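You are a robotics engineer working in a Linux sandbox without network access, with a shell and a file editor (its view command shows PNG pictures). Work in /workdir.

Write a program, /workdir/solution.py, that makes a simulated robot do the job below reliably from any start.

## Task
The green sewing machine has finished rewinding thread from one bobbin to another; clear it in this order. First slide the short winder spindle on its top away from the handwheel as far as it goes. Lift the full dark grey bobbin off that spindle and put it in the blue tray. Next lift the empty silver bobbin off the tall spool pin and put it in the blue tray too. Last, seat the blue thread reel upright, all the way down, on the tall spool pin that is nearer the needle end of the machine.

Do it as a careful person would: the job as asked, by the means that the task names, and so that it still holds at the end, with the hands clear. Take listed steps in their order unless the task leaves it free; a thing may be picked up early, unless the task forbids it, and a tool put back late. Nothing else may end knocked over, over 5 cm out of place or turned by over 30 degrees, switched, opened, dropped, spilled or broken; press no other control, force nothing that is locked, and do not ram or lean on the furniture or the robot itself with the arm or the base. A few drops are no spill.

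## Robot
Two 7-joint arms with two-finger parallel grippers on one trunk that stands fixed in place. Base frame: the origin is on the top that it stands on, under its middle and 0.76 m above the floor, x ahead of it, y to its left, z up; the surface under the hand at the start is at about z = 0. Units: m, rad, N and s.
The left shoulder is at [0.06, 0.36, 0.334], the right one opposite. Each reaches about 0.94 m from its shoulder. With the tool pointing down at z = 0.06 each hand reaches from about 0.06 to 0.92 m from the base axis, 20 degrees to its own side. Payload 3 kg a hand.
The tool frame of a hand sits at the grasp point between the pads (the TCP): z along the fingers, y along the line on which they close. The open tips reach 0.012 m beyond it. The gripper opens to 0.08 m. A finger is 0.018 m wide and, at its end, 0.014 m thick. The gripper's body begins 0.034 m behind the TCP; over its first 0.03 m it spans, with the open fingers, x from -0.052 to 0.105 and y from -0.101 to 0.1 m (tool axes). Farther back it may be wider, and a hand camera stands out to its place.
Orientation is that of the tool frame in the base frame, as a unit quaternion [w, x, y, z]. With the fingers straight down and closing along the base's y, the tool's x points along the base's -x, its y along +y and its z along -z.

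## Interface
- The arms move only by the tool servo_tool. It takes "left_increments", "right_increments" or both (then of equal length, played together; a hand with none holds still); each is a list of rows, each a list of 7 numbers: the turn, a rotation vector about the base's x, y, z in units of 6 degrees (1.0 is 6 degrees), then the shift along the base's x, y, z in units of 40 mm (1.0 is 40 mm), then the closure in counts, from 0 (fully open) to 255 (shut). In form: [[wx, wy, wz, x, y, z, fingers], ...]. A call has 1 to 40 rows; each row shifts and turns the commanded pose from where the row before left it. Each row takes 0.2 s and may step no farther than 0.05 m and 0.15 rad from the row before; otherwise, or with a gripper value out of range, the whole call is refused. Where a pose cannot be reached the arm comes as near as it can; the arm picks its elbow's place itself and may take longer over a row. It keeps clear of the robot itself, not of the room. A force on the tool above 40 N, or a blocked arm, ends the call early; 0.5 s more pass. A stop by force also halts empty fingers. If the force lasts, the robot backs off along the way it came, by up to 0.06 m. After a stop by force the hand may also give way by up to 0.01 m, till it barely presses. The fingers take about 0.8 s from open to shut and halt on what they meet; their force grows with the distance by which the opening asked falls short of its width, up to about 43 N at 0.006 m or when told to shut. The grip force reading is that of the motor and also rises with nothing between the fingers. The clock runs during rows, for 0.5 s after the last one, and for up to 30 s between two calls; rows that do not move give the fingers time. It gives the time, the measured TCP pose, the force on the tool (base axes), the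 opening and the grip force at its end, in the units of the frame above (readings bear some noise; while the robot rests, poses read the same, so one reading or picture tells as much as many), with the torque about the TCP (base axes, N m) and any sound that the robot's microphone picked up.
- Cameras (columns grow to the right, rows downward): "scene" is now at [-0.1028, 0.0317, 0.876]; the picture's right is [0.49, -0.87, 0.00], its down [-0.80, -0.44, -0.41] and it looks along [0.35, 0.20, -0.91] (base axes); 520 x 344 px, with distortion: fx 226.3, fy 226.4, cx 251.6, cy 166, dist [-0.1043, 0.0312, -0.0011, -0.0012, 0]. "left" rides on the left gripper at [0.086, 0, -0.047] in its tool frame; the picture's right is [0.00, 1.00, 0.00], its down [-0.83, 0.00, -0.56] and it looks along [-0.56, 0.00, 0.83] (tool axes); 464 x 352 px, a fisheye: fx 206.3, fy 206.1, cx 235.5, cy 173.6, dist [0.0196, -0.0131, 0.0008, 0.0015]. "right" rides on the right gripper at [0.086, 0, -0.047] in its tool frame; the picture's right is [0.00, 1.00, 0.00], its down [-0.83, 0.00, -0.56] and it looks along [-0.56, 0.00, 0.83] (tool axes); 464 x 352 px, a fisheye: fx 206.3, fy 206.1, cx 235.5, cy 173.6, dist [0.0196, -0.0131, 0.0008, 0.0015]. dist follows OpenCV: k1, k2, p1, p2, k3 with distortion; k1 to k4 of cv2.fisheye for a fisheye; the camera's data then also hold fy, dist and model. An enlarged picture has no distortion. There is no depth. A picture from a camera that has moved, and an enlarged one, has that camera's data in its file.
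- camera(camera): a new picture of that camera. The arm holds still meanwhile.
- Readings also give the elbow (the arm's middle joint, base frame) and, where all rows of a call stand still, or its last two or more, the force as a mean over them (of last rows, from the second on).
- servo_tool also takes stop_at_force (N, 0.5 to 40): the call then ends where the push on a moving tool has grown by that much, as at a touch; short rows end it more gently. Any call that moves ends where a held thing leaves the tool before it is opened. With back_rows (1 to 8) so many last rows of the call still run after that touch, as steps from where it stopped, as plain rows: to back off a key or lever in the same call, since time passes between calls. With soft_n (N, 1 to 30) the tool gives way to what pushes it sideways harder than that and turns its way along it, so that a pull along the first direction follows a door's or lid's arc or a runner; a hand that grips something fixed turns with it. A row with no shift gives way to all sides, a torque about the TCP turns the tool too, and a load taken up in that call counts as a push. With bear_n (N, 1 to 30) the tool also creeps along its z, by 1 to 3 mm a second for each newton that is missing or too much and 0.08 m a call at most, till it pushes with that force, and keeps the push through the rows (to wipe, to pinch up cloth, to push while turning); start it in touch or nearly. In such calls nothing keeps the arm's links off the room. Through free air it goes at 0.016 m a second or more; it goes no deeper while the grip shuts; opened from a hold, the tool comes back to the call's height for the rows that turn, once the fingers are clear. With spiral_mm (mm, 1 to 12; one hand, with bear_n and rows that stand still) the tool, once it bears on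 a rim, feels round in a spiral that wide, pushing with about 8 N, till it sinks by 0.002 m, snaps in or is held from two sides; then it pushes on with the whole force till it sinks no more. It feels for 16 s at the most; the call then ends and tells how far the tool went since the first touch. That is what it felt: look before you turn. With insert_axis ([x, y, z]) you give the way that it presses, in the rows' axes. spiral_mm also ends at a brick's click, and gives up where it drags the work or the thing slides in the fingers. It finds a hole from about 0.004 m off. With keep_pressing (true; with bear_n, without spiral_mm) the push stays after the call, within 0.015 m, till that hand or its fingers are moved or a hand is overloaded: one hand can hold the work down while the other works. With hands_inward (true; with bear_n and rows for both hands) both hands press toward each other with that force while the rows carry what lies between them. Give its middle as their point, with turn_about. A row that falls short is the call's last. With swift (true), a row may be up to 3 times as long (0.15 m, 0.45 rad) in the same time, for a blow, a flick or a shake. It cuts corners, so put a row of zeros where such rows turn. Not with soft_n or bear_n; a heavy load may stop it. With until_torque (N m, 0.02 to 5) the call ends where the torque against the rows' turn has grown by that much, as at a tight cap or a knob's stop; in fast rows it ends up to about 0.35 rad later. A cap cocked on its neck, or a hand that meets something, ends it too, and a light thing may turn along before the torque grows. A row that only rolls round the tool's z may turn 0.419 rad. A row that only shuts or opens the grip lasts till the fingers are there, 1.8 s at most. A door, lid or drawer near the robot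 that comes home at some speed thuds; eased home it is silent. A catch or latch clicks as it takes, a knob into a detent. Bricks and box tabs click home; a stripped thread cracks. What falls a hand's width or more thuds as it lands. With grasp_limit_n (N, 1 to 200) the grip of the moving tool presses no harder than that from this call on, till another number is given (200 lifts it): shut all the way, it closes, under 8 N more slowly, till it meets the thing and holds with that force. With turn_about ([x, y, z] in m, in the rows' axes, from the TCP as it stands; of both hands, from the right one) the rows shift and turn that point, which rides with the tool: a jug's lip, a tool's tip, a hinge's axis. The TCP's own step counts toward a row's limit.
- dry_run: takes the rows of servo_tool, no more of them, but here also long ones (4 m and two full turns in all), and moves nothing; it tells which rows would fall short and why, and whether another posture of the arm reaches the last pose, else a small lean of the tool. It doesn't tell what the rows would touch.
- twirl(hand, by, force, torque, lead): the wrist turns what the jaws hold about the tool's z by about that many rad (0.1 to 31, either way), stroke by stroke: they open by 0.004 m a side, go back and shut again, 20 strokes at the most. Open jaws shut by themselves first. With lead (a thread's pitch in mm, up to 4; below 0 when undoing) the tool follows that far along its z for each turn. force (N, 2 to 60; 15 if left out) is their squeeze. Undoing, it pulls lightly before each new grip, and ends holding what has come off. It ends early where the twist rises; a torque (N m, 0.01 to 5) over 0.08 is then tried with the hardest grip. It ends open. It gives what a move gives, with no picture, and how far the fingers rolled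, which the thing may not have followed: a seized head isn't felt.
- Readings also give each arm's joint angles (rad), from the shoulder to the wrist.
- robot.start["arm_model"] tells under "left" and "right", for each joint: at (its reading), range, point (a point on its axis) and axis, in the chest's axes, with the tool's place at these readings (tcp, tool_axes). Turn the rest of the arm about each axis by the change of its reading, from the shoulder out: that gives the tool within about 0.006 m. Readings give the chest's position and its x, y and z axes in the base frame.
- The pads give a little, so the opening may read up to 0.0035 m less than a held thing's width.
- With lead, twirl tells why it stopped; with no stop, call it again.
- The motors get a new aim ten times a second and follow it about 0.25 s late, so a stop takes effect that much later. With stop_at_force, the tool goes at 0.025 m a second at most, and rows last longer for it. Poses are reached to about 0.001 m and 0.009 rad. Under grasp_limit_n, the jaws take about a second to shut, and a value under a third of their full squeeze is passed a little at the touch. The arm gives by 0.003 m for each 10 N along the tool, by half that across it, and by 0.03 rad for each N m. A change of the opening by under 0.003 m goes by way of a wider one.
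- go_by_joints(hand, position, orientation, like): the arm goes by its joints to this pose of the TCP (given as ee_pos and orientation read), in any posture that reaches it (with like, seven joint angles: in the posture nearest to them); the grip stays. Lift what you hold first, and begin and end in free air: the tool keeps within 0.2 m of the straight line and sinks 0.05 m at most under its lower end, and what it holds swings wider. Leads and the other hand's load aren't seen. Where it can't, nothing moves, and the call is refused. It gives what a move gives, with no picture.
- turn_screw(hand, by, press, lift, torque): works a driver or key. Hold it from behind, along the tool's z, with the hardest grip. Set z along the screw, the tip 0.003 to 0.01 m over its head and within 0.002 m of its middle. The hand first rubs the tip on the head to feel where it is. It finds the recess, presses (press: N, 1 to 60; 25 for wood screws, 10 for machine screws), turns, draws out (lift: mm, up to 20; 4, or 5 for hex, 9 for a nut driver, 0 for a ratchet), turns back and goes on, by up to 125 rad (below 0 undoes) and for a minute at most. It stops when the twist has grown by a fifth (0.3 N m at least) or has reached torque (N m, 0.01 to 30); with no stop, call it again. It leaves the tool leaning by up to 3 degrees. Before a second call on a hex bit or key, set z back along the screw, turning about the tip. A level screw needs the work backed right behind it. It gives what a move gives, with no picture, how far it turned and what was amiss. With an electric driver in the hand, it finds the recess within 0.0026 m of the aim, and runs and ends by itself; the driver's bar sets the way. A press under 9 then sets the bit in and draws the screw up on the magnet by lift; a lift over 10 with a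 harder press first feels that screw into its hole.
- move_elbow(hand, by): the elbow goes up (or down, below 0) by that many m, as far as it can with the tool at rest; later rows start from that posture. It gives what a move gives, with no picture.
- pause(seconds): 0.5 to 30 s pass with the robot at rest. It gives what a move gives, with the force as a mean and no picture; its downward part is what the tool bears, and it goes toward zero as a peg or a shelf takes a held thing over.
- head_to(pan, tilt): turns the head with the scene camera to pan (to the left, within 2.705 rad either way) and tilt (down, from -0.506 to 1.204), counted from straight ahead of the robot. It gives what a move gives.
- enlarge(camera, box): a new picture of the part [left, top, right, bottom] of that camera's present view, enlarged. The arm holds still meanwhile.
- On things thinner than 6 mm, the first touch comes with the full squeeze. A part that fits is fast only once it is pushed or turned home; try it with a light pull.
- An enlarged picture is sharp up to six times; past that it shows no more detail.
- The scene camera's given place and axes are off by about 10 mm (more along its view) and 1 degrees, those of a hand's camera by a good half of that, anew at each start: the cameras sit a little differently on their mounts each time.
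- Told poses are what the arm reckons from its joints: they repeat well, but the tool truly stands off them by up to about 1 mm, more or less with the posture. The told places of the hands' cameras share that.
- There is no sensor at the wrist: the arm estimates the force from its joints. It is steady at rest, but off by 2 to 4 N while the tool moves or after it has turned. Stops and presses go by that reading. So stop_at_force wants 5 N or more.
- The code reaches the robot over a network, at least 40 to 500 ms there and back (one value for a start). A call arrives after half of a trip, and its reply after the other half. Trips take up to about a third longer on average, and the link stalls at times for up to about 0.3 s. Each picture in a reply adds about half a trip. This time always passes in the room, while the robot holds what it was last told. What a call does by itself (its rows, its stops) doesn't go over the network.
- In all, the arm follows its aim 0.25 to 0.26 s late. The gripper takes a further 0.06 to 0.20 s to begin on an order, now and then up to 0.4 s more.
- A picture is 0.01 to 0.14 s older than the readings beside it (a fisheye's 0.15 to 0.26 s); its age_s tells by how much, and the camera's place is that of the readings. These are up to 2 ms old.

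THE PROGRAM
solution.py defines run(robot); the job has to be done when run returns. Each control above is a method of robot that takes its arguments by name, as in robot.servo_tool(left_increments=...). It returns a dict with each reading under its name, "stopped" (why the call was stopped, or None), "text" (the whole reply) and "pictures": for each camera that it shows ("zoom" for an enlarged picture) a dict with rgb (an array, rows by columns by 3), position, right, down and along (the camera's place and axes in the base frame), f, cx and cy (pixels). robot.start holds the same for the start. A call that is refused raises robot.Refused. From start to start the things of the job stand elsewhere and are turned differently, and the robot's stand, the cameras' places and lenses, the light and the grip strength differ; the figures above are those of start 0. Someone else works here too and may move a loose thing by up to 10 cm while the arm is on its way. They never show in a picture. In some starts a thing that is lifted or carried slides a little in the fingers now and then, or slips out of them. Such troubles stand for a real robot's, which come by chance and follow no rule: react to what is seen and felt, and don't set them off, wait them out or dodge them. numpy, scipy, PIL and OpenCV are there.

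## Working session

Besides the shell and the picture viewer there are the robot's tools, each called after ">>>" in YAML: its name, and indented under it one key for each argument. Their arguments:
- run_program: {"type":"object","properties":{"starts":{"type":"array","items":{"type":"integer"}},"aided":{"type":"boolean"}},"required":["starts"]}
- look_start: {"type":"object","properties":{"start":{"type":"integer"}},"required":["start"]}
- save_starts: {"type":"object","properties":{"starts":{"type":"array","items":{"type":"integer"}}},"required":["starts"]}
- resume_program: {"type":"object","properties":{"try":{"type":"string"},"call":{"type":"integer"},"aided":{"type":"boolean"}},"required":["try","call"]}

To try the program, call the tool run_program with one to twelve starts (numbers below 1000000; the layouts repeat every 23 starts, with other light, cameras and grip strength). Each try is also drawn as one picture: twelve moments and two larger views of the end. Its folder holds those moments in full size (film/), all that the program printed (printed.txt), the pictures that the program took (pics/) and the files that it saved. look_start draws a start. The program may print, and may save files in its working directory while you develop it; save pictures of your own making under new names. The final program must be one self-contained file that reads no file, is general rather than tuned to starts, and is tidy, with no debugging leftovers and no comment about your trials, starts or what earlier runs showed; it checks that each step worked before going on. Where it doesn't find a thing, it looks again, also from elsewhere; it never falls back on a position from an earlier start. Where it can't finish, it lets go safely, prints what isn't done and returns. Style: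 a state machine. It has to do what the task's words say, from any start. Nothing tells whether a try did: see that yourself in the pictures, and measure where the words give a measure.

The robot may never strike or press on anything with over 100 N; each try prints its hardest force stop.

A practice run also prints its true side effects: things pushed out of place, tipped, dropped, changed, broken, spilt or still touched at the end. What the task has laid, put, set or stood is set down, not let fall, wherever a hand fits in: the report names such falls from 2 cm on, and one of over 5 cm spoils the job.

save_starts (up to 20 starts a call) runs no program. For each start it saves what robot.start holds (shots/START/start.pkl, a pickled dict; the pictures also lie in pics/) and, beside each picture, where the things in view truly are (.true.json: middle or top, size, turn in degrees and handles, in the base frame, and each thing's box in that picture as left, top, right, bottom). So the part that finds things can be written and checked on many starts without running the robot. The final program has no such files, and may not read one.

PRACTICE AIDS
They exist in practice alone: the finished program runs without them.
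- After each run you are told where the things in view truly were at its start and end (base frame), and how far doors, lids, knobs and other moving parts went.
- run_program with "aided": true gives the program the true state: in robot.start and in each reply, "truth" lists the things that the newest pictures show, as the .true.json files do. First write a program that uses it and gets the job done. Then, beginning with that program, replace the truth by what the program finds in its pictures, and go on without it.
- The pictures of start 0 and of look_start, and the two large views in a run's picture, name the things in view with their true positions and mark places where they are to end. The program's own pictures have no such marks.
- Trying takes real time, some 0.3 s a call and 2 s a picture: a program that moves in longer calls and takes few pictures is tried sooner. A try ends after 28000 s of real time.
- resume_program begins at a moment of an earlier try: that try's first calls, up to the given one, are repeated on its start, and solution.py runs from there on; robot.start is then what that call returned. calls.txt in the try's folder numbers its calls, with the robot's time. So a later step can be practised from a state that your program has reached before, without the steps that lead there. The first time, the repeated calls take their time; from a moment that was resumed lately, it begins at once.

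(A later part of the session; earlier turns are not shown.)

```bash
cd /workdir; sed -n 296,345p src/e_job.py; cat src/c_robot.py
```

```text
    def grip_bobbin(self, arm, reach, foot, radius):
        """From above the reach's place, looks for the bobbin and grips it. Gives its foot, or None without a grip."""
        def look_from(offset, radius):
            arm.glide(foot + BOBBIN_GRIP_Z * UP + offset, reach.axes)
            return find_bobbin(arm.camera.zoom(foot + BOBBIN_HEIGHT * UP, radius + 0.022), foot, radius)

        arm.open(BOBBIN_OPENING)
        looks = (look_from((aside, aside, reach.rise), radius) for aside in (0.0, 0.025, -0.025))
        foot = next((seen for seen in looks if seen is not None), None)
        if foot is None:
            return None
        arm.glide(foot + (BOBBIN_GRIP_Z + reach.rise) * UP, reach.axes)
        closer = look_from(0.02 * UP, 0.006)
        foot = foot if closer is None else closer
        arm.glide(foot + (BOBBIN_GRIP_Z + 0.02) * UP, reach.axes)
        arm.move(foot + BOBBIN_GRIP_Z * UP, reach.axes, 0.005, stop_at_force=10)
        if arm.position[2] < foot[2] + BOBBIN_GRIP_Z + 0.005 and arm.grip(BOBBIN_RADIUS):
            return foot
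        self.get_clear()
        return None

    def grip_seated_bobbin(self, name):
        seat, yaw = BOBBIN_SEATS[name]
        reach = self.over_machine(seat + BOBBIN_GRIP_Z * UP, yaw, BOBBIN_LEAN, BOBBIN_LIFT)
        return self.grip_bobbin(self.left, reach, self.machine.outward(seat), 0.012)

    def slide_winder(self):
        """Slides the spindle by the bobbin on it till it stops, and sees that it is at the end of its slot."""
        arm, away = self.left, self.machine.axes[:, 1]
        foot = self.grip_seated_bobbin(FULL_BOBBIN)
        if foot is None:
            raise Setback("no bobbin is gripped on the winder")
        for force in (7, 10, 14):
            start = arm.position
            stopped = arm.shift((WINDER_TRAVEL + 0.008) * away, 0.0015, stop_at_force=force)
            foot = foot + at_height(arm.position - start, 0.0)
            picture = arm.camera.close_up((self.machine.outward(WHEEL_PIN + SEAT_Z * UP) + foot) / 2, 0.045)
            bobbin, felt = find_bobbin(picture, foot, 0.005), find_felt(picture, self.machine.outward(WHEEL_PIN))
            if bobbin is None or felt is None:
                bobbin, felt = foot, self.machine.outward(WHEEL_PIN)
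            if stopped and (bobbin - felt) @ away + (WHEEL_PIN - WINDER_ENGAGED)[1] > WINDER_TRAVEL - 0.002:
                self.step_done()
                return self.lift_bobbin
        raise Setback("the winder spindle is short of its stop")

    def take_bobbin(self):
        name = self.to_do[0]
        if self.grip_seated_bobbin(name) is not None:
            return self.lift_bobbin


# ---------------------------------------------------------------- cameras and arms

class Picture:
    """A picture with the place of its camera; rows of `axes` are its right, its down and its line of sight.
    `hand` is the hand that stands in the way, if any: its position, axes and opening, and whether it holds a thing."""

    def __init__(self, data, position, axes, cast=np.zeros(3), hand=None):
        self.data, self.position, self.axes, self.cast, self.hand = data, position, axes, cast, hand
        self.size = np.array(np.shape(data["rgb"])[1::-1])

    @cached_property
    def tones(self):
        """For each pixel, in logarithms: its brightness, its green over red, and its blue over green."""
        smooth = cv2.GaussianBlur(np.asarray(self.data["rgb"], np.float32), (0, 0), 0.8)
        red, green, blue = np.moveaxis(np.log(smooth + 10), -1, 0)
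        return (np.dstack([(red + green + blue) / 3, green - red, blue - green]) - self.cast).astype(np.float32)

    def colour_cast(self):
        """The tint of the bright, nearly grey parts of the picture, which are mostly the robot itself."""
        tones = self.tones.reshape(-1, 3)
        pale = (tones[:, 0] > np.percentile(tones[:, 0], 60)) & (np.abs(tones[:, 1:]).max(axis=1) < 0.3)
        return np.median(tones[pale], axis=0) * (0, 1, 1) if pale.any() else np.zeros(3)

    def shows(self, points):
        pixels = self.pixels(points)
        shown = ((pixels > 1) & (pixels < self.size - 2)).all(axis=-1)
        if self.hand:
            position, axes, opening, loaded = self.hand
            eye, rays = (self.position - position) @ axes, (points - self.position) @ axes
            for face in (-0.01, 0.01):
                _, y, z = np.moveaxis(eye + rays * (face - eye[0]) / np.minimum(rays[..., :1], -1e-6), -1, 0)
                out = np.abs(y) - opening / 2
                finger = (z < 0.012 + 0.008 * loaded) & (out < 0.016 - 0.6 * np.minimum(z + 0.003, 0.0))
                shown &= ~(finger & (loaded | (out > -0.001))) & (z > -0.034)
        return shown

    def pixels(self, points):
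        x, y, z = np.moveaxis((np.asarray(points) - self.position) @ self.axes.T, -1, 0)
        data, off_axis = self.data, np.maximum(np.hypot(x, y), 1e-9)
        if data.get("model") == "fisheye":
            angle = np.arctan2(off_axis, z)
            scale = angle * np.polyval([*data["dist"][::-1], 1.0], angle ** 2) / off_axis
            x, y = x * scale, y * scale
        else:
            z = np.maximum(z, 0.4 * off_axis)
            x, y = x / z, y / z
            if "dist" in data:
                k1, k2, p1, p2, k3 = data["dist"]
                square = x * x + y * y
                scale = np.polyval([k3, k2, k1, 1.0], square)
                x, y = (x * scale + 2 * p1 * x * y + p2 * (square + 2 * x * x),
                        y * scale + 2 * p2 * x * y + p1 * (square + 2 * y * y))
        return np.stack([data["f"] * x + data["cx"], data.get("fy", data["f"]) * y + data["cy"]], axis=-1)


class Link:
    """The robot, with its newest readings."""

    def __init__(self, robot):
        self.robot, self.readings = robot, dict(robot.start)

    def call(self, name, **arguments):
        try:
            reply = getattr(self.robot, name)(**arguments)
        except self.robot.Refused as refusal:
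            raise Refusal(f"{name} was refused: {refusal}") from None
        self.readings.update(reply)
        return reply


class Camera:
    """One camera. `error` is how it sits off its told place: a turn and a shift in its own axes."""

    def __init__(self, link, name):
        self.link, self.name, self.error = link, name, np.zeros(6)
        self.lens = link.readings["pictures"][name]
        self.cast = Picture(self.lens, *self.told(self.lens)).colour_cast()

    @staticmethod
    def told(data):
        return np.array(data["position"]), np.array([data["right"], data["down"], data["along"]])

    def place(self):
        return self.told(self.lens)

    def corrected(self, position, axes):
        return position + self.error[3:] @ axes, Rotation.from_rotvec(self.error[:3]).as_matrix() @ axes

    def picture(self, data):
        return Picture(data, *self.corrected(*self.told(data)), self.cast)

    def wide(self):
        self.lens = self.link.call("camera", camera=self.name)["pictures"][self.name]
        return self.picture(self.lens)

    def zoom(self, point, span):
        """An enlarged picture that shows what lies within `span` of the point."""
        view = Picture(self.lens, *self.corrected(*self.place()))
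        size = view.size
        half = np.clip(view.data["f"] * span / np.linalg.norm(point - view.position), size[0] / 12, size[1] / 2 - 1)
        half = half * size / size[1] if self.name == "scene" else np.array([half, half])
        middle = np.clip(view.pixels(point), half, size - half)
        box = [int(edge) for edge in np.r_[middle - half, middle + half]]
        return self.picture(self.link.call("enlarge", camera=self.name, box=box)["pictures"]["zoom"])


class HandCamera(Camera):
    def __init__(self, arm):
        super().__init__(arm.link, arm.side)
        position, axes = self.told(self.lens)
        self.arm, self.calibrated = arm, False
        self.mount, self.mount_axes = (position - arm.position) @ arm.axes, axes @ arm.axes

    def place(self):
        return self.arm.position + self.arm.axes @ self.mount, self.mount_axes @ self.arm.axes.T

    def picture(self, data):
        picture, arm = super().picture(data), self.arm
        picture.hand = arm.position, arm.axes, arm.opening, bool(arm.load)
        return picture

    def close_up(self, point, span):
        """An enlarged picture for things that the hand doesn't hide, such as its own fingers and what they hold."""
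        picture = self.zoom(point, span)
        picture.hand = None
        return picture


@dataclass
class Load:
    """A thing in the fingers. It can be set down when the hand has this lean; its foot is then `depth` under the TCP,
    or up to `slack` lower if it has slid. `seatable` marks a grip in which the reel can be put on the pin."""
    name: str
    radius: float
    lean: float
    depth: float
    slack: float = 0.012
    seatable: bool = False

    @property
    def opening(self):
        """How wide the fingers open to take it or let it go."""
        return 2 * self.radius + 0.017

    @property
    def balls(self):
        down = -UP @ attitude(0, self.lean)
        return np.array([(*(drop * down), self.radius + 0.003)
                         for drop in np.linspace(0, self.depth + self.slack / 2 - self.radius, 3)])


class Arm:
    """An arm with its hand. `load` is what the fingers carry, if anything."""

    def __init__(self, link, side):
        self.link, self.side, self.closure, self.load = link, side, 0, None
        self.chain = Chain(link.readings, side)
        self.camera = HandCamera(self)

    def reading(self, name):
        return np.array(self.link.readings[f"{self.side}_{name}"])

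    @property
    def position(self):
        return self.reading("ee_pos")

    @property
    def axes(self):
        return Rotation.from_quat(np.roll(self.reading("orientation"), -1)).as_matrix()

    @property
    def joints(self):
        return self.reading("joint angles")

    @property
    def opening(self):
        return float(self.reading("gripper_width"))

    @property
    def riding(self):
        """Balls that cover the fingers and their load, in the tool frame."""
        return np.vstack([finger_balls(self.opening), *([self.load.balls] if self.load else [])])

    def increments(self, rows):
        return {f"{self.side}_increments": [[*map(float, np.degrees(row[:3]) / 6), *map(float, row[3:] / 0.04),
                                             self.closure] for row in rows]}

    def can_shift(self, way):
        reply = self.link.call("dry_run", **self.increments([np.r_[0, 0, 0, way / 16]] * 16))
        return "fall short" not in reply["text"]

    def servo(self, rows, **options):
        """Plays rows of a turn and a shift. Tells whether a touch ended them early."""
        reply = self.link.call("servo_tool", **self.increments(rows), **options)
        self.check_load()
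        if any("out of reach" in key for key in reply):
            raise Setback(f"the {self.side} hand fell short of its aim")
        return bool(reply["stopped"])

    def check_load(self):
        if self.load and self.opening < 0.007:
            load, self.load = self.load, None
            raise Setback(f"the {load.name} is no longer between the fingers")

    def shift(self, way, step=0.02, turn=np.zeros(3), **options):
        count = int(np.clip(np.ceil(max(np.linalg.norm(way) / step, np.linalg.norm(turn) / 0.08)), 1, 39))
        return self.servo([np.r_[turn, way] / count] * count + [np.zeros(6)], **options)

    def move(self, position, axes, step=0.02, **options):
        return self.shift(position - self.position, step, Rotation.from_matrix(axes @ self.axes.T).as_rotvec(),
                          **options)

    def glide(self, position, axes, step=0.02):
        """A straight move through what should be free air."""
        if self.move(position, axes, step):
            raise Setback(f"the {self.side} hand met something on its way")

    def open(self, width):
        self.load, self.closure = None, int(round(255 * (1 - width / 0.08)))
        self.servo([np.zeros(6)])

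    def grip(self, radius):
        """Shuts the fingers. Tells whether they hold a thing of that radius."""
        self.closure = 255
        self.servo([np.zeros(6)], grasp_limit_n=GRIP_N)
        return -0.0052 < self.opening - 2 * radius < 0.0025

    def lift(self, load, height):
        self.load = load
        if self.shift(height * UP, 0.005, stop_at_force=15):
            self.load = None
            raise Setback(f"the {load.name} does not come free")

    def set_down(self, reach, opening):
        """Lowers the load till it stands at the reach's place, lets go and rises."""
        self.glide(reach.place + (self.load.slack + 0.013) * UP, reach.axes, 0.01)
        for _ in range(3):
            self.shift((reach.place[2] - 0.009 - self.position[2]) * UP, 0.002, stop_at_force=6)
            if self.position[2] < reach.place[2] + 0.004:
                break
        if self.position[2] > reach.place[2] + self.load.slack:
            raise Setback(f"the {self.load.name} met something above its place")
        self.open(opening)
        self.shift(0.07 * UP, 0.01)

    def travel(self, goal):
        """A straight move of the joints toward the goal, as far as the tool's path is nearly straight too.
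        Where that is refused, the servo covers a short piece of the way. Tells whether the goal was reached."""
        postures = np.linspace(self.joints, goal, 17)
        places, axes = self.chain.tool_pose(postures)
        ends = [end for end in range(1, 17) if rod_distance(places[:end], places[0], places[end] + 1e-6).max() < 0.04]
        # With the upper arm upright the first and third joints share an axis, and a pose doesn't fix their angles.
        end = max(ends, key=lambda end: (end == 16 or abs(postures[end, 1]) > 0.12, end))
        try:
            reply = self.link.call("go_by_joints", hand=self.side, position=places[end].tolist(),
                                   orientation=np.roll(Rotation.from_matrix(axes[end]).as_quat(), 1).tolist(),
                                   like=postures[end].tolist())
        except Refusal:
            end = max(1, min(end, int(16 * 0.35 / np.abs(goal - self.joints).max())))
            self.glide(places[end], axes[end])
        else:
            self.check_load()
            if reply["stopped"]:
                raise Setback(f"the {self.side} arm was stopped: {reply['stopped']}")
        return end == 16
```

```bash
cd /workdir; cat src/a_head.py src/b_plan.py
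```

```text
"""Clears the sewing machine after rewinding.

The winder spindle is slid to its stop, the full and the empty bobbin go into the tray, and the thread reel is
seated on the spool pin at the needle end. The job is a state machine (class Job); each state checks its result.
Lengths are in metres; a hand's attitude is given as a yaw and a lean in degrees (see attitude).
"""
from dataclasses import dataclass
from functools import cached_property

import cv2
import numpy as np
from scipy.optimize import least_squares
from scipy.spatial import cKDTree
from scipy.spatial.distance import cdist
from scipy.spatial.transform import Rotation

UP = np.array([0.0, 0.0, 1.0])

# The machine, in its own frame: the origin on the table under the spool pin at the needle end, x toward its back,
# y from the handwheel toward the needle.
DECK_Z = 0.278
SEAT_Z = 0.279
SEAT_RADIUS = 0.011
PIN_TOP_Z = 0.343
NEEDLE_PIN = np.array([0.0, 0.0, 0.0])
WHEEL_PIN = np.array([0.006, -0.124, 0.0])
WINDER_ENGAGED = np.array([-0.028, -0.173, 0.0])
WINDER_TRAVEL = 0.011
WINDER_SEAT_Z = 0.281
MACHINE_BOXES = [
    ((-0.096, -0.218, 0.000), (0.050, -0.045, 0.066)),  # base
    ((-0.078, -0.045, 0.000), (0.032, 0.110, 0.024)),  # foot plate
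    ((-0.063, -0.070, 0.000), (0.030, 0.160, 0.068)),  # free arm
    ((-0.074, -0.206, 0.000), (0.028, -0.058, 0.282)),  # pillar
    ((-0.074, -0.060, 0.185), (0.028, 0.187, 0.282)),  # upper arm
    ((-0.074, -0.008, 0.140), (0.028, 0.187, 0.200)),  # head
    ((-0.055, 0.050, 0.060), (0.060, 0.140, 0.160)),  # needle and presser foot
    ((-0.100, -0.196, 0.090), (-0.070, -0.095, 0.170)),  # lower controls
    ((-0.086, -0.140, 0.190), (-0.070, 0.120, 0.270)),  # upper controls
    ((-0.058, -0.228, 0.180), (0.018, -0.200, 0.258)),  # handwheel
    ((-0.045, 0.060, 0.270), (0.010, 0.120, 0.302)),  # thread guides
    ((0.000, -0.250, 0.000), (0.042, -0.210, 0.050)),  # plug
]

BOBBIN_RADIUS = 0.0102
BOBBIN_HEIGHT = 0.012
REEL_RADIUS = 0.0146
REEL_HEIGHT = 0.056
REEL_FLANGE = 0.0027
REEL_THREAD_RADIUS = 0.0134
REEL_HOLE_RADIUS = 0.0034
REEL_LYING_Z = 0.0135
TRAY_HALF = np.array([0.0426, 0.06])
TRAY_FLOOR_HALF = np.array([0.036, 0.053])
TRAY_FLOOR_Z = 0.003
TRAY_RIM_Z = 0.022
TRAY_BOX = np.r_[-TRAY_HALF, 0.0], np.r_[TRAY_HALF, TRAY_RIM_Z]

GRIP_N = 35


class Setback(Exception):
    """A step did not work out; the text says what was seen or felt."""


class Refusal(Setback):
    """The robot refused a call and did not move."""


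def unit(v):
    return v / np.linalg.norm(v, axis=-1, keepdims=True)


def at_height(point, z):
    return np.array([point[0], point[1], z])


def attitude(yaw, lean):
    """Tool axes with the jaws closing level. At yaw 0 they close along y and the hand leans toward +x,
    its camera uppermost."""
    angles = np.stack(np.broadcast_arrays(yaw, lean), axis=-1)
    return Rotation.from_euler("ZY", angles, degrees=True).as_matrix() @ np.diag([-1.0, 1.0, -1.0])


@dataclass
class Frame:
    """Where a thing stands on the table: an origin and a turn about z in degrees."""
    x: float
    y: float
    yaw: float

    @property
    def axes(self):
        c, s = np.cos(np.radians(self.yaw)), np.sin(np.radians(self.yaw))
        return np.array([[c, -s, 0.0], [s, c, 0.0], [0.0, 0.0, 1.0]])

    def outward(self, points):
        return np.asarray(points) @ self.axes.T + (self.x, self.y, 0.0)

    def inward(self, points):
        return (np.asarray(points) - (self.x, self.y, 0.0)) @ self.axes


@dataclass
class Reel:
    middle: np.ndarray
    axis: np.ndarray

    @property
    def upright(self):
        return self.axis[2] > 0.7

    @property
    def yaw(self):
        return np.degrees(np.arctan2(self.axis[1], self.axis[0]))

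    @property
    def foot(self):
        return self.middle - REEL_HEIGHT / 2 * self.axis


# ---------------------------------------------------------------- the robot's shape, and ways round the things

# Balls that cover the right arm's links: link, place from the shoulder at zero joint angles, radius.
LINK_BALLS = np.array([
    (1, 0, -.075, 0, .058), (1, 0, -.03, 0, .058), (1, 0, -.03, -.07, .06), (1, 0, 0, -.12, .06),
    (1, 0, 0, -.17, .06), (2, 0, .03, 0, .058), (2, 0, .075, 0, .058), (2, 0, .04, .07, .06), (2, 0, 0, .12, .06),
    (2, 0, 0, .17, .06), (3, 0, 0, .216, .06), (3, .02, .01, .256, .06), (3, .0825, .06, .316, .055),
    (3, .0825, .02, .316, .055), (4, .0825, -.02, .316, .055), (4, .0825, -.06, .316, .055),
    (4, .01, -.01, .376, .058), (4, 0, 0, .411, .058), (5, 0, 0, .48, .058), (5, 0, .04, .52, .045),
    (5, 0, .075, .56, .036), (5, 0, .085, .6, .036), (5, 0, .09, .645, .042), (5, 0, .08, .7, .054),
    (5, 0, .04, .7, .052), (6, 0, -.005, .7, .052), (6, -.045, 0, .69, .052), (6, -.088, 0, .665, .048),
    (6, -.088, 0, .71, .048), (6, -.088, 0, .745, .047), (7, -.088, 0, .775, .047)])
# Balls that cover the hand without its fingers, in the tool frame: body, wrist, cable, camera, rear box.
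HAND_BALLS = np.array(
    [(0, y, -.052, .018) for y in np.linspace(-.084, .084, 9)]
    + [(0, y, -.088, .023) for y in np.linspace(-.08, .08, 7)]
    + [(0, side * .066, -.126, .025) for side in (-1, 1)] + [(0, side * .09, -.115, .015) for side in (-1, 1)]
    + [(0, 0, -.105, .034), (.093, 0, -.058, .02), (.065, 0, -.08, .012)]
    + [(-.04, y, z, .017) for y in (-.01, .01) for z in (-.065, -.087)])
# Space left to the other things on the table (machine frame), and to all things until the machine is found.
CLUTTER_BOXES = [((-0.27, -1.2, 0.0), (0.5, -0.68, 0.2)), ((0.16, -0.68, 0.0), (0.5, -0.29, 0.14)),
                 ((0.02, 0.22, 0.0), (0.5, 1.0, 0.11)), ((-0.5, 0.4, 0.0), (0.02, 1.0, 0.1)),
                 ((-0.25, -0.74, 0.0), (0.07, -0.45, 0.012))]
UNSEEN_BOX = ((0.2, -1.0, 0.0), (1.0, 1.0, 0.37))
JOINT_MARGIN = 0.1
ROOMY = 0.025
LEAST_ROOM = 0.002
SNUG_ROOM = -0.004  # within what the balls and boxes stand out from the real shapes
JOINT_MOVE_GAPS = np.array([0.03, 0.03, 0.015])


def length(vectors):
    return np.sqrt(np.einsum("...i,...i", vectors, vectors))


def box_distance(points, low, high):
    return length(points - np.clip(points, low, high))


def rod_distance(points, start, end):
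    span = np.subtract(end, start)
    along = np.clip((points - start) @ span / (span @ span), 0.0, 1.0)
    return length(points - start - along[..., None] * span)


def balls_distance(points, centres, radii):
    return (cdist(points.reshape(-1, 3), centres) - radii).min(axis=1).reshape(points.shape[:-1])


class Chain:
    """Kinematics of one arm. Every method takes a batch of postures."""

    def __init__(self, start, side):
        model = start["arm_model"][side]
        chest, axes = np.array(start["chest position"]), np.array(start["chest axes"])
        self.rest = np.array(model["at"])
        self.low, self.high = np.array(model["range"]).T
        self.points = np.array(model["point"]) @ axes + chest
        self.axes = unit(np.array(model["axis"]) @ axes)
        self.tcp = np.array(model["tcp"]) @ axes + chest
        self.tool = Rotation.from_matrix((np.array(model["tool_axes"]) @ axes).T).as_matrix()
        self.shoulder = self.points[0]
        self.crosses = np.cross(np.eye(3), self.axes[:, None, :])
        self.ball_link = LINK_BALLS[:, 0].astype(int) - 1
        upright = LINK_BALLS[:, 1:4] * (1, -1 if side == "left" else 1, 1) + self.shoulder
        turns, shifts = self.links(np.zeros((1, 7)))
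        self.ball_rest = np.einsum("kji,kj->ki", turns[0, self.ball_link], upright - shifts[0, self.ball_link])

    def links(self, q):
        """How far each link has turned and shifted from where the model has it."""
        turns, shifts = np.empty((len(q), 7, 3, 3)), np.empty((len(q), 7, 3))
        turn, shift = np.eye(3)[None], np.zeros((1, 3))
        for i, cross in enumerate(self.crosses):
            angle = (q[:, i] - self.rest[i])[:, None, None]
            joint = np.eye(3) + np.sin(angle) * cross + (1 - np.cos(angle)) * (cross @ cross)
            shift = shift + (turn @ (self.points[i] - joint @ self.points[i])[..., None])[..., 0]
            turn = turn @ joint
            turns[:, i], shifts[:, i] = turn, shift
        return turns, shifts

    def tool_pose(self, q):
        turns, shifts = self.links(q)
        return turns[:, 6] @ self.tcp + shifts[:, 6], turns[:, 6] @ self.tool

    def solve(self, q, position, axes, steps, bounded=False):
        """Least-norm steps toward a tool pose, as the servo takes them. Gives the postures and which arrived."""
        for step in range(steps + 1):
            turns, shifts = self.links(q)
            tcp = turns[:, 6] @ self.tcp + shifts[:, 6]
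            twist = Rotation.from_matrix(axes @ np.swapaxes(turns[:, 6] @ self.tool, 1, 2)).as_rotvec()
            error = np.hstack([position - tcp, twist])
            if step == steps:
                break
            joint_axes = (turns @ self.axes[..., None])[..., 0]
            joint_points = (turns @ self.points[..., None])[..., 0] + shifts
            jacobian = np.concatenate([np.cross(joint_axes, tcp[:, None] - joint_points), joint_axes], axis=2)
            pull = np.linalg.solve(np.swapaxes(jacobian, 1, 2) @ jacobian + 1e-4 * np.eye(6), error[..., None])
            q = q + np.clip((jacobian @ pull)[..., 0], -0.5, 0.5)
            if bounded:
                q = np.clip(q, self.low + JOINT_MARGIN, self.high - JOINT_MARGIN)
        return q, np.abs(error * (1, 1, 1, 0.2, 0.2, 0.2)).max(axis=1) < 0.001

    def slack(self, q):
        return np.minimum(q - self.low, self.high - q).min(axis=1)

    def balls(self, q, tool_balls):
        """Centres and radii of the balls of the links, followed by those that ride with the tool."""
        turns, shifts = self.links(q)
        links = (turns[:, self.ball_link] @ self.ball_rest[..., None])[..., 0] + shifts[:, self.ball_link]
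        tcp = turns[:, 6] @ self.tcp + shifts[:, 6]
        riding = tool_balls[:, :3] @ np.swapaxes(turns[:, 6] @ self.tool, 1, 2) + tcp[:, None]
        return np.concatenate([links, riding], axis=1), np.r_[LINK_BALLS[:, 4], tool_balls[:, 3]]


def finger_balls(opening, shortened=0.0):
    return np.array([(0, side * (opening / 2 + out), z - shortened, radius) for side in (-1, 1)
                     for out, z, radius in ((0.007, 0.003, 0.012), (0.01, -0.01, 0.012), (0.017, -0.025, 0.014))])


@dataclass
class Reach:
    """A way to work at a place: the hand's attitude there, the posture above it, and the room on the way down."""
    place: np.ndarray
    yaw: float
    lean: float
    rise: float
    entry: np.ndarray
    room: float

    @property
    def axes(self):
        return attitude(self.yaw, self.lean)


def choices(places, yaws, leans):
    """Every combination of a TCP place, a yaw and a lean, as rows of five numbers."""
    return np.array([(*place, yaw, lean) for place in np.atleast_2d(places) for yaw in yaws for lean in leans])


class Planner:
    """Finds postures and joint paths for one arm that keep clear of the robot and of the things known."""

    def __init__(self, chain, tool_balls, other_chain, other_balls, machine, tray, reel):
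        self.chain, self.tool_balls = chain, np.vstack([HAND_BALLS, tool_balls])
        self.feet = [at_height(c.shoulder, 0.0) for c in (chain, other_chain)]
        self.other_balls, self.machine, self.tray, self.reel = other_balls, machine, tray, reel
        self.random = np.random.default_rng()

    def gaps(self, q):
        """For each posture, the room left by the table, by the things on it, and by the robot itself.
        The last is also negative near a joint's end."""
        centres, radii = self.chain.balls(q, self.tool_balls)
        elbow, wrist = np.searchsorted(self.chain.ball_link, (2, 4))
        points, sizes = centres[:, elbow:], radii[elbow:]
        own_shoulder = np.min([length(centres[:, wrist:] - centres[:, i, None]) - radii[i] - 0.005
                               for i in range(elbow)], axis=0)
        robot = [box_distance(points, (-0.14, -0.035, 0.06), (0.072, 0.035, 0.115)),
                 rod_distance(points, (0, 0, 0), (0, 0, 0.03)) - 0.056,
                 rod_distance(points, (0.005, 0, 0.11), (-0.135, 0, 0.87)) - 0.026,
                 length(points - (-0.12, 0, 0.9)) - 0.11,
                 balls_distance(points, *self.other_balls) - 0.018]
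        for foot in self.feet:
            robot.append(box_distance(points - foot, (-0.155, -0.096, 0.0), (0.03, 0.096, 0.022)))
            robot.append(box_distance(points - foot, (-0.135, -0.072, 0.0), (0.0, 0.072, 0.1)))
            robot.append(rod_distance(points - foot, (0, 0, -0.05), (0, 0, 0.17)) - 0.093)
        if self.machine:
            local = self.machine.inward(points)
            things = [box_distance(local, low, high) for low, high in MACHINE_BOXES + CLUTTER_BOXES]
            things += [rod_distance(local, pin, pin + PIN_TOP_Z * UP) for pin in (NEEDLE_PIN, WHEEL_PIN)]
        else:
            things = [box_distance(points, *UNSEEN_BOX)]
        if self.tray:
            things.append(box_distance(self.tray.inward(points), *TRAY_BOX))
        if self.reel:
            ends = [self.reel.middle + side * (REEL_HEIGHT / 2 - 0.008) * self.reel.axis for side in (-1, 1)]
            things.append(rod_distance(points, *ends) - REEL_RADIUS - 0.003)
        return np.c_[2 * (points[..., 2] - sizes).min(axis=1) - 0.02,
                     (np.min(things, axis=0) - sizes).min(axis=1),
                     np.min([(np.min(robot, axis=0) - sizes).min(axis=1),
                             (own_shoulder - radii[wrist:]).min(axis=1),
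                             0.2 * (self.chain.slack(q) - JOINT_MARGIN / 2)], axis=0)]

    def follow(self, q, position, axes, way):
        """The postures in which a straight servo move by `way` ends, and the least gaps along it."""
        gaps = self.gaps(q)
        steps = max(1, int(np.ceil(np.linalg.norm(way) / 0.02)))
        for share in np.linspace(0, 1, steps + 1)[1:]:
            q, arrived = self.chain.solve(q, position + share * way, axes, 2)
            gaps = np.minimum(gaps, np.where(arrived[:, None], self.gaps(q), -1.0))
        return q, gaps

    def reaches(self, now, options, rise, bonus=0.0, play=0.0, least_room=LEAST_ROOM):
        """Ways to come straight down by `rise` to one of the options (see choices), the best first.
        Random postures are tried, and the best of them varied, in yaw and lean too by about `play`."""
        chain, random = self.chain, self.random
        count = int(np.clip(8 * len(options), 200, 1800))
        tried = np.c_[options, np.broadcast_to(bonus, len(options))][random.integers(len(options), size=count)]
        q = random.uniform((-0.6, -0.7, -1.0, 1.4, -2.4, 0.2, -3.3), (2.0, 0.9, 1.2, 2.8, 2.4, 2.2, 1.8), (count, 7))
        q[::3, :6] = now[:6]
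        kept = np.empty((0, 22))
        for search in range(8 if play else 5):
            places, axes = tried[:, :3], attitude(tried[:, 3], tried[:, 4])
            q, good = chain.solve(q, places, axes, 14 if search == 0 else 6, bounded=True)
            good &= (self.gaps(q).min(axis=1) > -0.015) & (q[:, 1] > -1.0) & (np.abs(q[:, 2]) < 1.6)
            if good.any():
                entry, gaps = self.follow(q[good], places[good], axes[good], rise * UP)
                room = gaps.min(axis=1)
                merit = (np.minimum(room, ROOMY) + 0.5 * np.minimum(gaps[:, 1], ROOMY) + tried[good, 5]
                         + 0.01 * np.minimum(chain.slack(q[good]), 0.5) - 0.003 * length(entry - now))
                kept = np.vstack([kept, np.c_[merit, room, tried[good], q[good], entry]])
                kept = kept[np.argsort(-kept[:, 0])]
                _, firsts = np.unique(np.round(kept[:, 8:15] / 0.3), axis=0, return_index=True)
                kept = kept[np.sort(firsts)[:60]]
            if not len(kept):
                return []
            parents = kept[(len(kept) * random.random(count // 5) ** 2).astype(int)]
            tried, q = parents[:, 2:8], parents[:, 8:15] + random.normal(0, 0.25, (len(parents), 7))
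            tried[:, 3:5] += random.normal(0, play, (len(parents), 2))
            tried[:, 4] = np.clip(tried[:, 4], options[:, 4].min(), options[:, 4].max())
        return [Reach(row[2:5], row[5], row[6], rise, row[15:], row[1]) for row in kept if row[1] >= least_room]

    def way_up(self, q):
        """How far the hand should rise from this posture to have room for a joint move, and the posture there."""
        def worth(gaps):
            return np.minimum(gaps, JOINT_MOVE_GAPS + 0.003).sum()

        position, axes = self.chain.tool_pose(q[None])
        gaps = self.gaps(q[None])[0]
        best, least = (worth(gaps), 0.0, q), np.minimum(gaps, 0.008) - 0.004
        for height in np.arange(0.02, 0.29, 0.02):
            (q,), arrived = self.chain.solve(q[None], position + height * UP, axes, 3)
            gaps = self.gaps(q[None])[0]
            if not arrived[0] or (gaps < least).any():
                break
            if worth(gaps) > best[0] + 0.002:
                best = worth(gaps), height, q
        return best[1:]

    def free(self, start, end, margin):
        shares = np.linspace(0, 1, 2 + int(np.abs(end - start).max() / 0.02))[1:, None]
        return (self.gaps(start + shares * (end - start)) >= margin).all()

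    def margin(self, start, goal):
        return np.minimum(JOINT_MOVE_GAPS, self.gaps(np.array([start, goal])).min(axis=0) - 0.003)

    def path(self, start, goal):
        """Postures from start to goal, joined by straight joint moves that keep clear; None if none is found."""
        margin = self.margin(start, goal)
        if self.free(start, goal, margin):
            return [goal]
        trees = [[(start, None)], [(goal, None)]]
        low = np.maximum(np.minimum(start, goal) - 0.9, self.chain.low + JOINT_MARGIN)
        high = np.minimum(np.maximum(start, goal) + 0.9, self.chain.high - JOINT_MARGIN)
        for attempt in range(700):
            growing, other = trees[attempt % 2], trees[1 - attempt % 2]
            tip = self.grow(growing, self.random.uniform(low, high), margin, 1)
            met = tip and self.grow(other, tip[0], margin, 20)
            if met and np.allclose(met[0], tip[0]):
                halves = [[], []]
                for half, node in zip(halves, (met, tip) if attempt % 2 else (tip, met)):
                    while node:
                        half.append(node[0])
                        node = node[1]
                return self.shorten(halves[0][::-1] + halves[1][1:], margin)[1:]
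        return None

    def grow(self, tree, target, margin, steps):
        node = tree[np.argmin(np.linalg.norm([q for q, _ in tree] - target, axis=1))]
        newest = None
        for _ in range(steps):
            distance = np.linalg.norm(target - node[0])
            q = node[0] + (target - node[0]) * min(1.0, 0.35 / max(distance, 1e-9))
            if not self.free(node[0], q, margin):
                break
            newest = node = (q, node)
            tree.append(node)
            if distance <= 0.35:
                break
        return newest

    def shorten(self, path, margin):
        """Drops the corners that aren't needed and pulls the rest toward the straight way."""
        for _ in range(6):
            i = 0
            while i < len(path) - 2:
                j = next(j for j in range(len(path) - 1, i, -1) if j == i + 1 or self.free(path[i], path[j], margin))
                path = path[:i + 1] + path[j:]
                i += 1
            for i in range(1, len(path) - 1):
                for joints in list(np.eye(7)) + [np.ones(7)]:
                    q = path[i] + 0.4 * joints * ((path[i - 1] + path[i + 1]) / 2 - path[i])
                    if self.free(path[i - 1], q, margin) and self.free(q, path[i + 1], margin):
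                        path[i] = q
        return path
```

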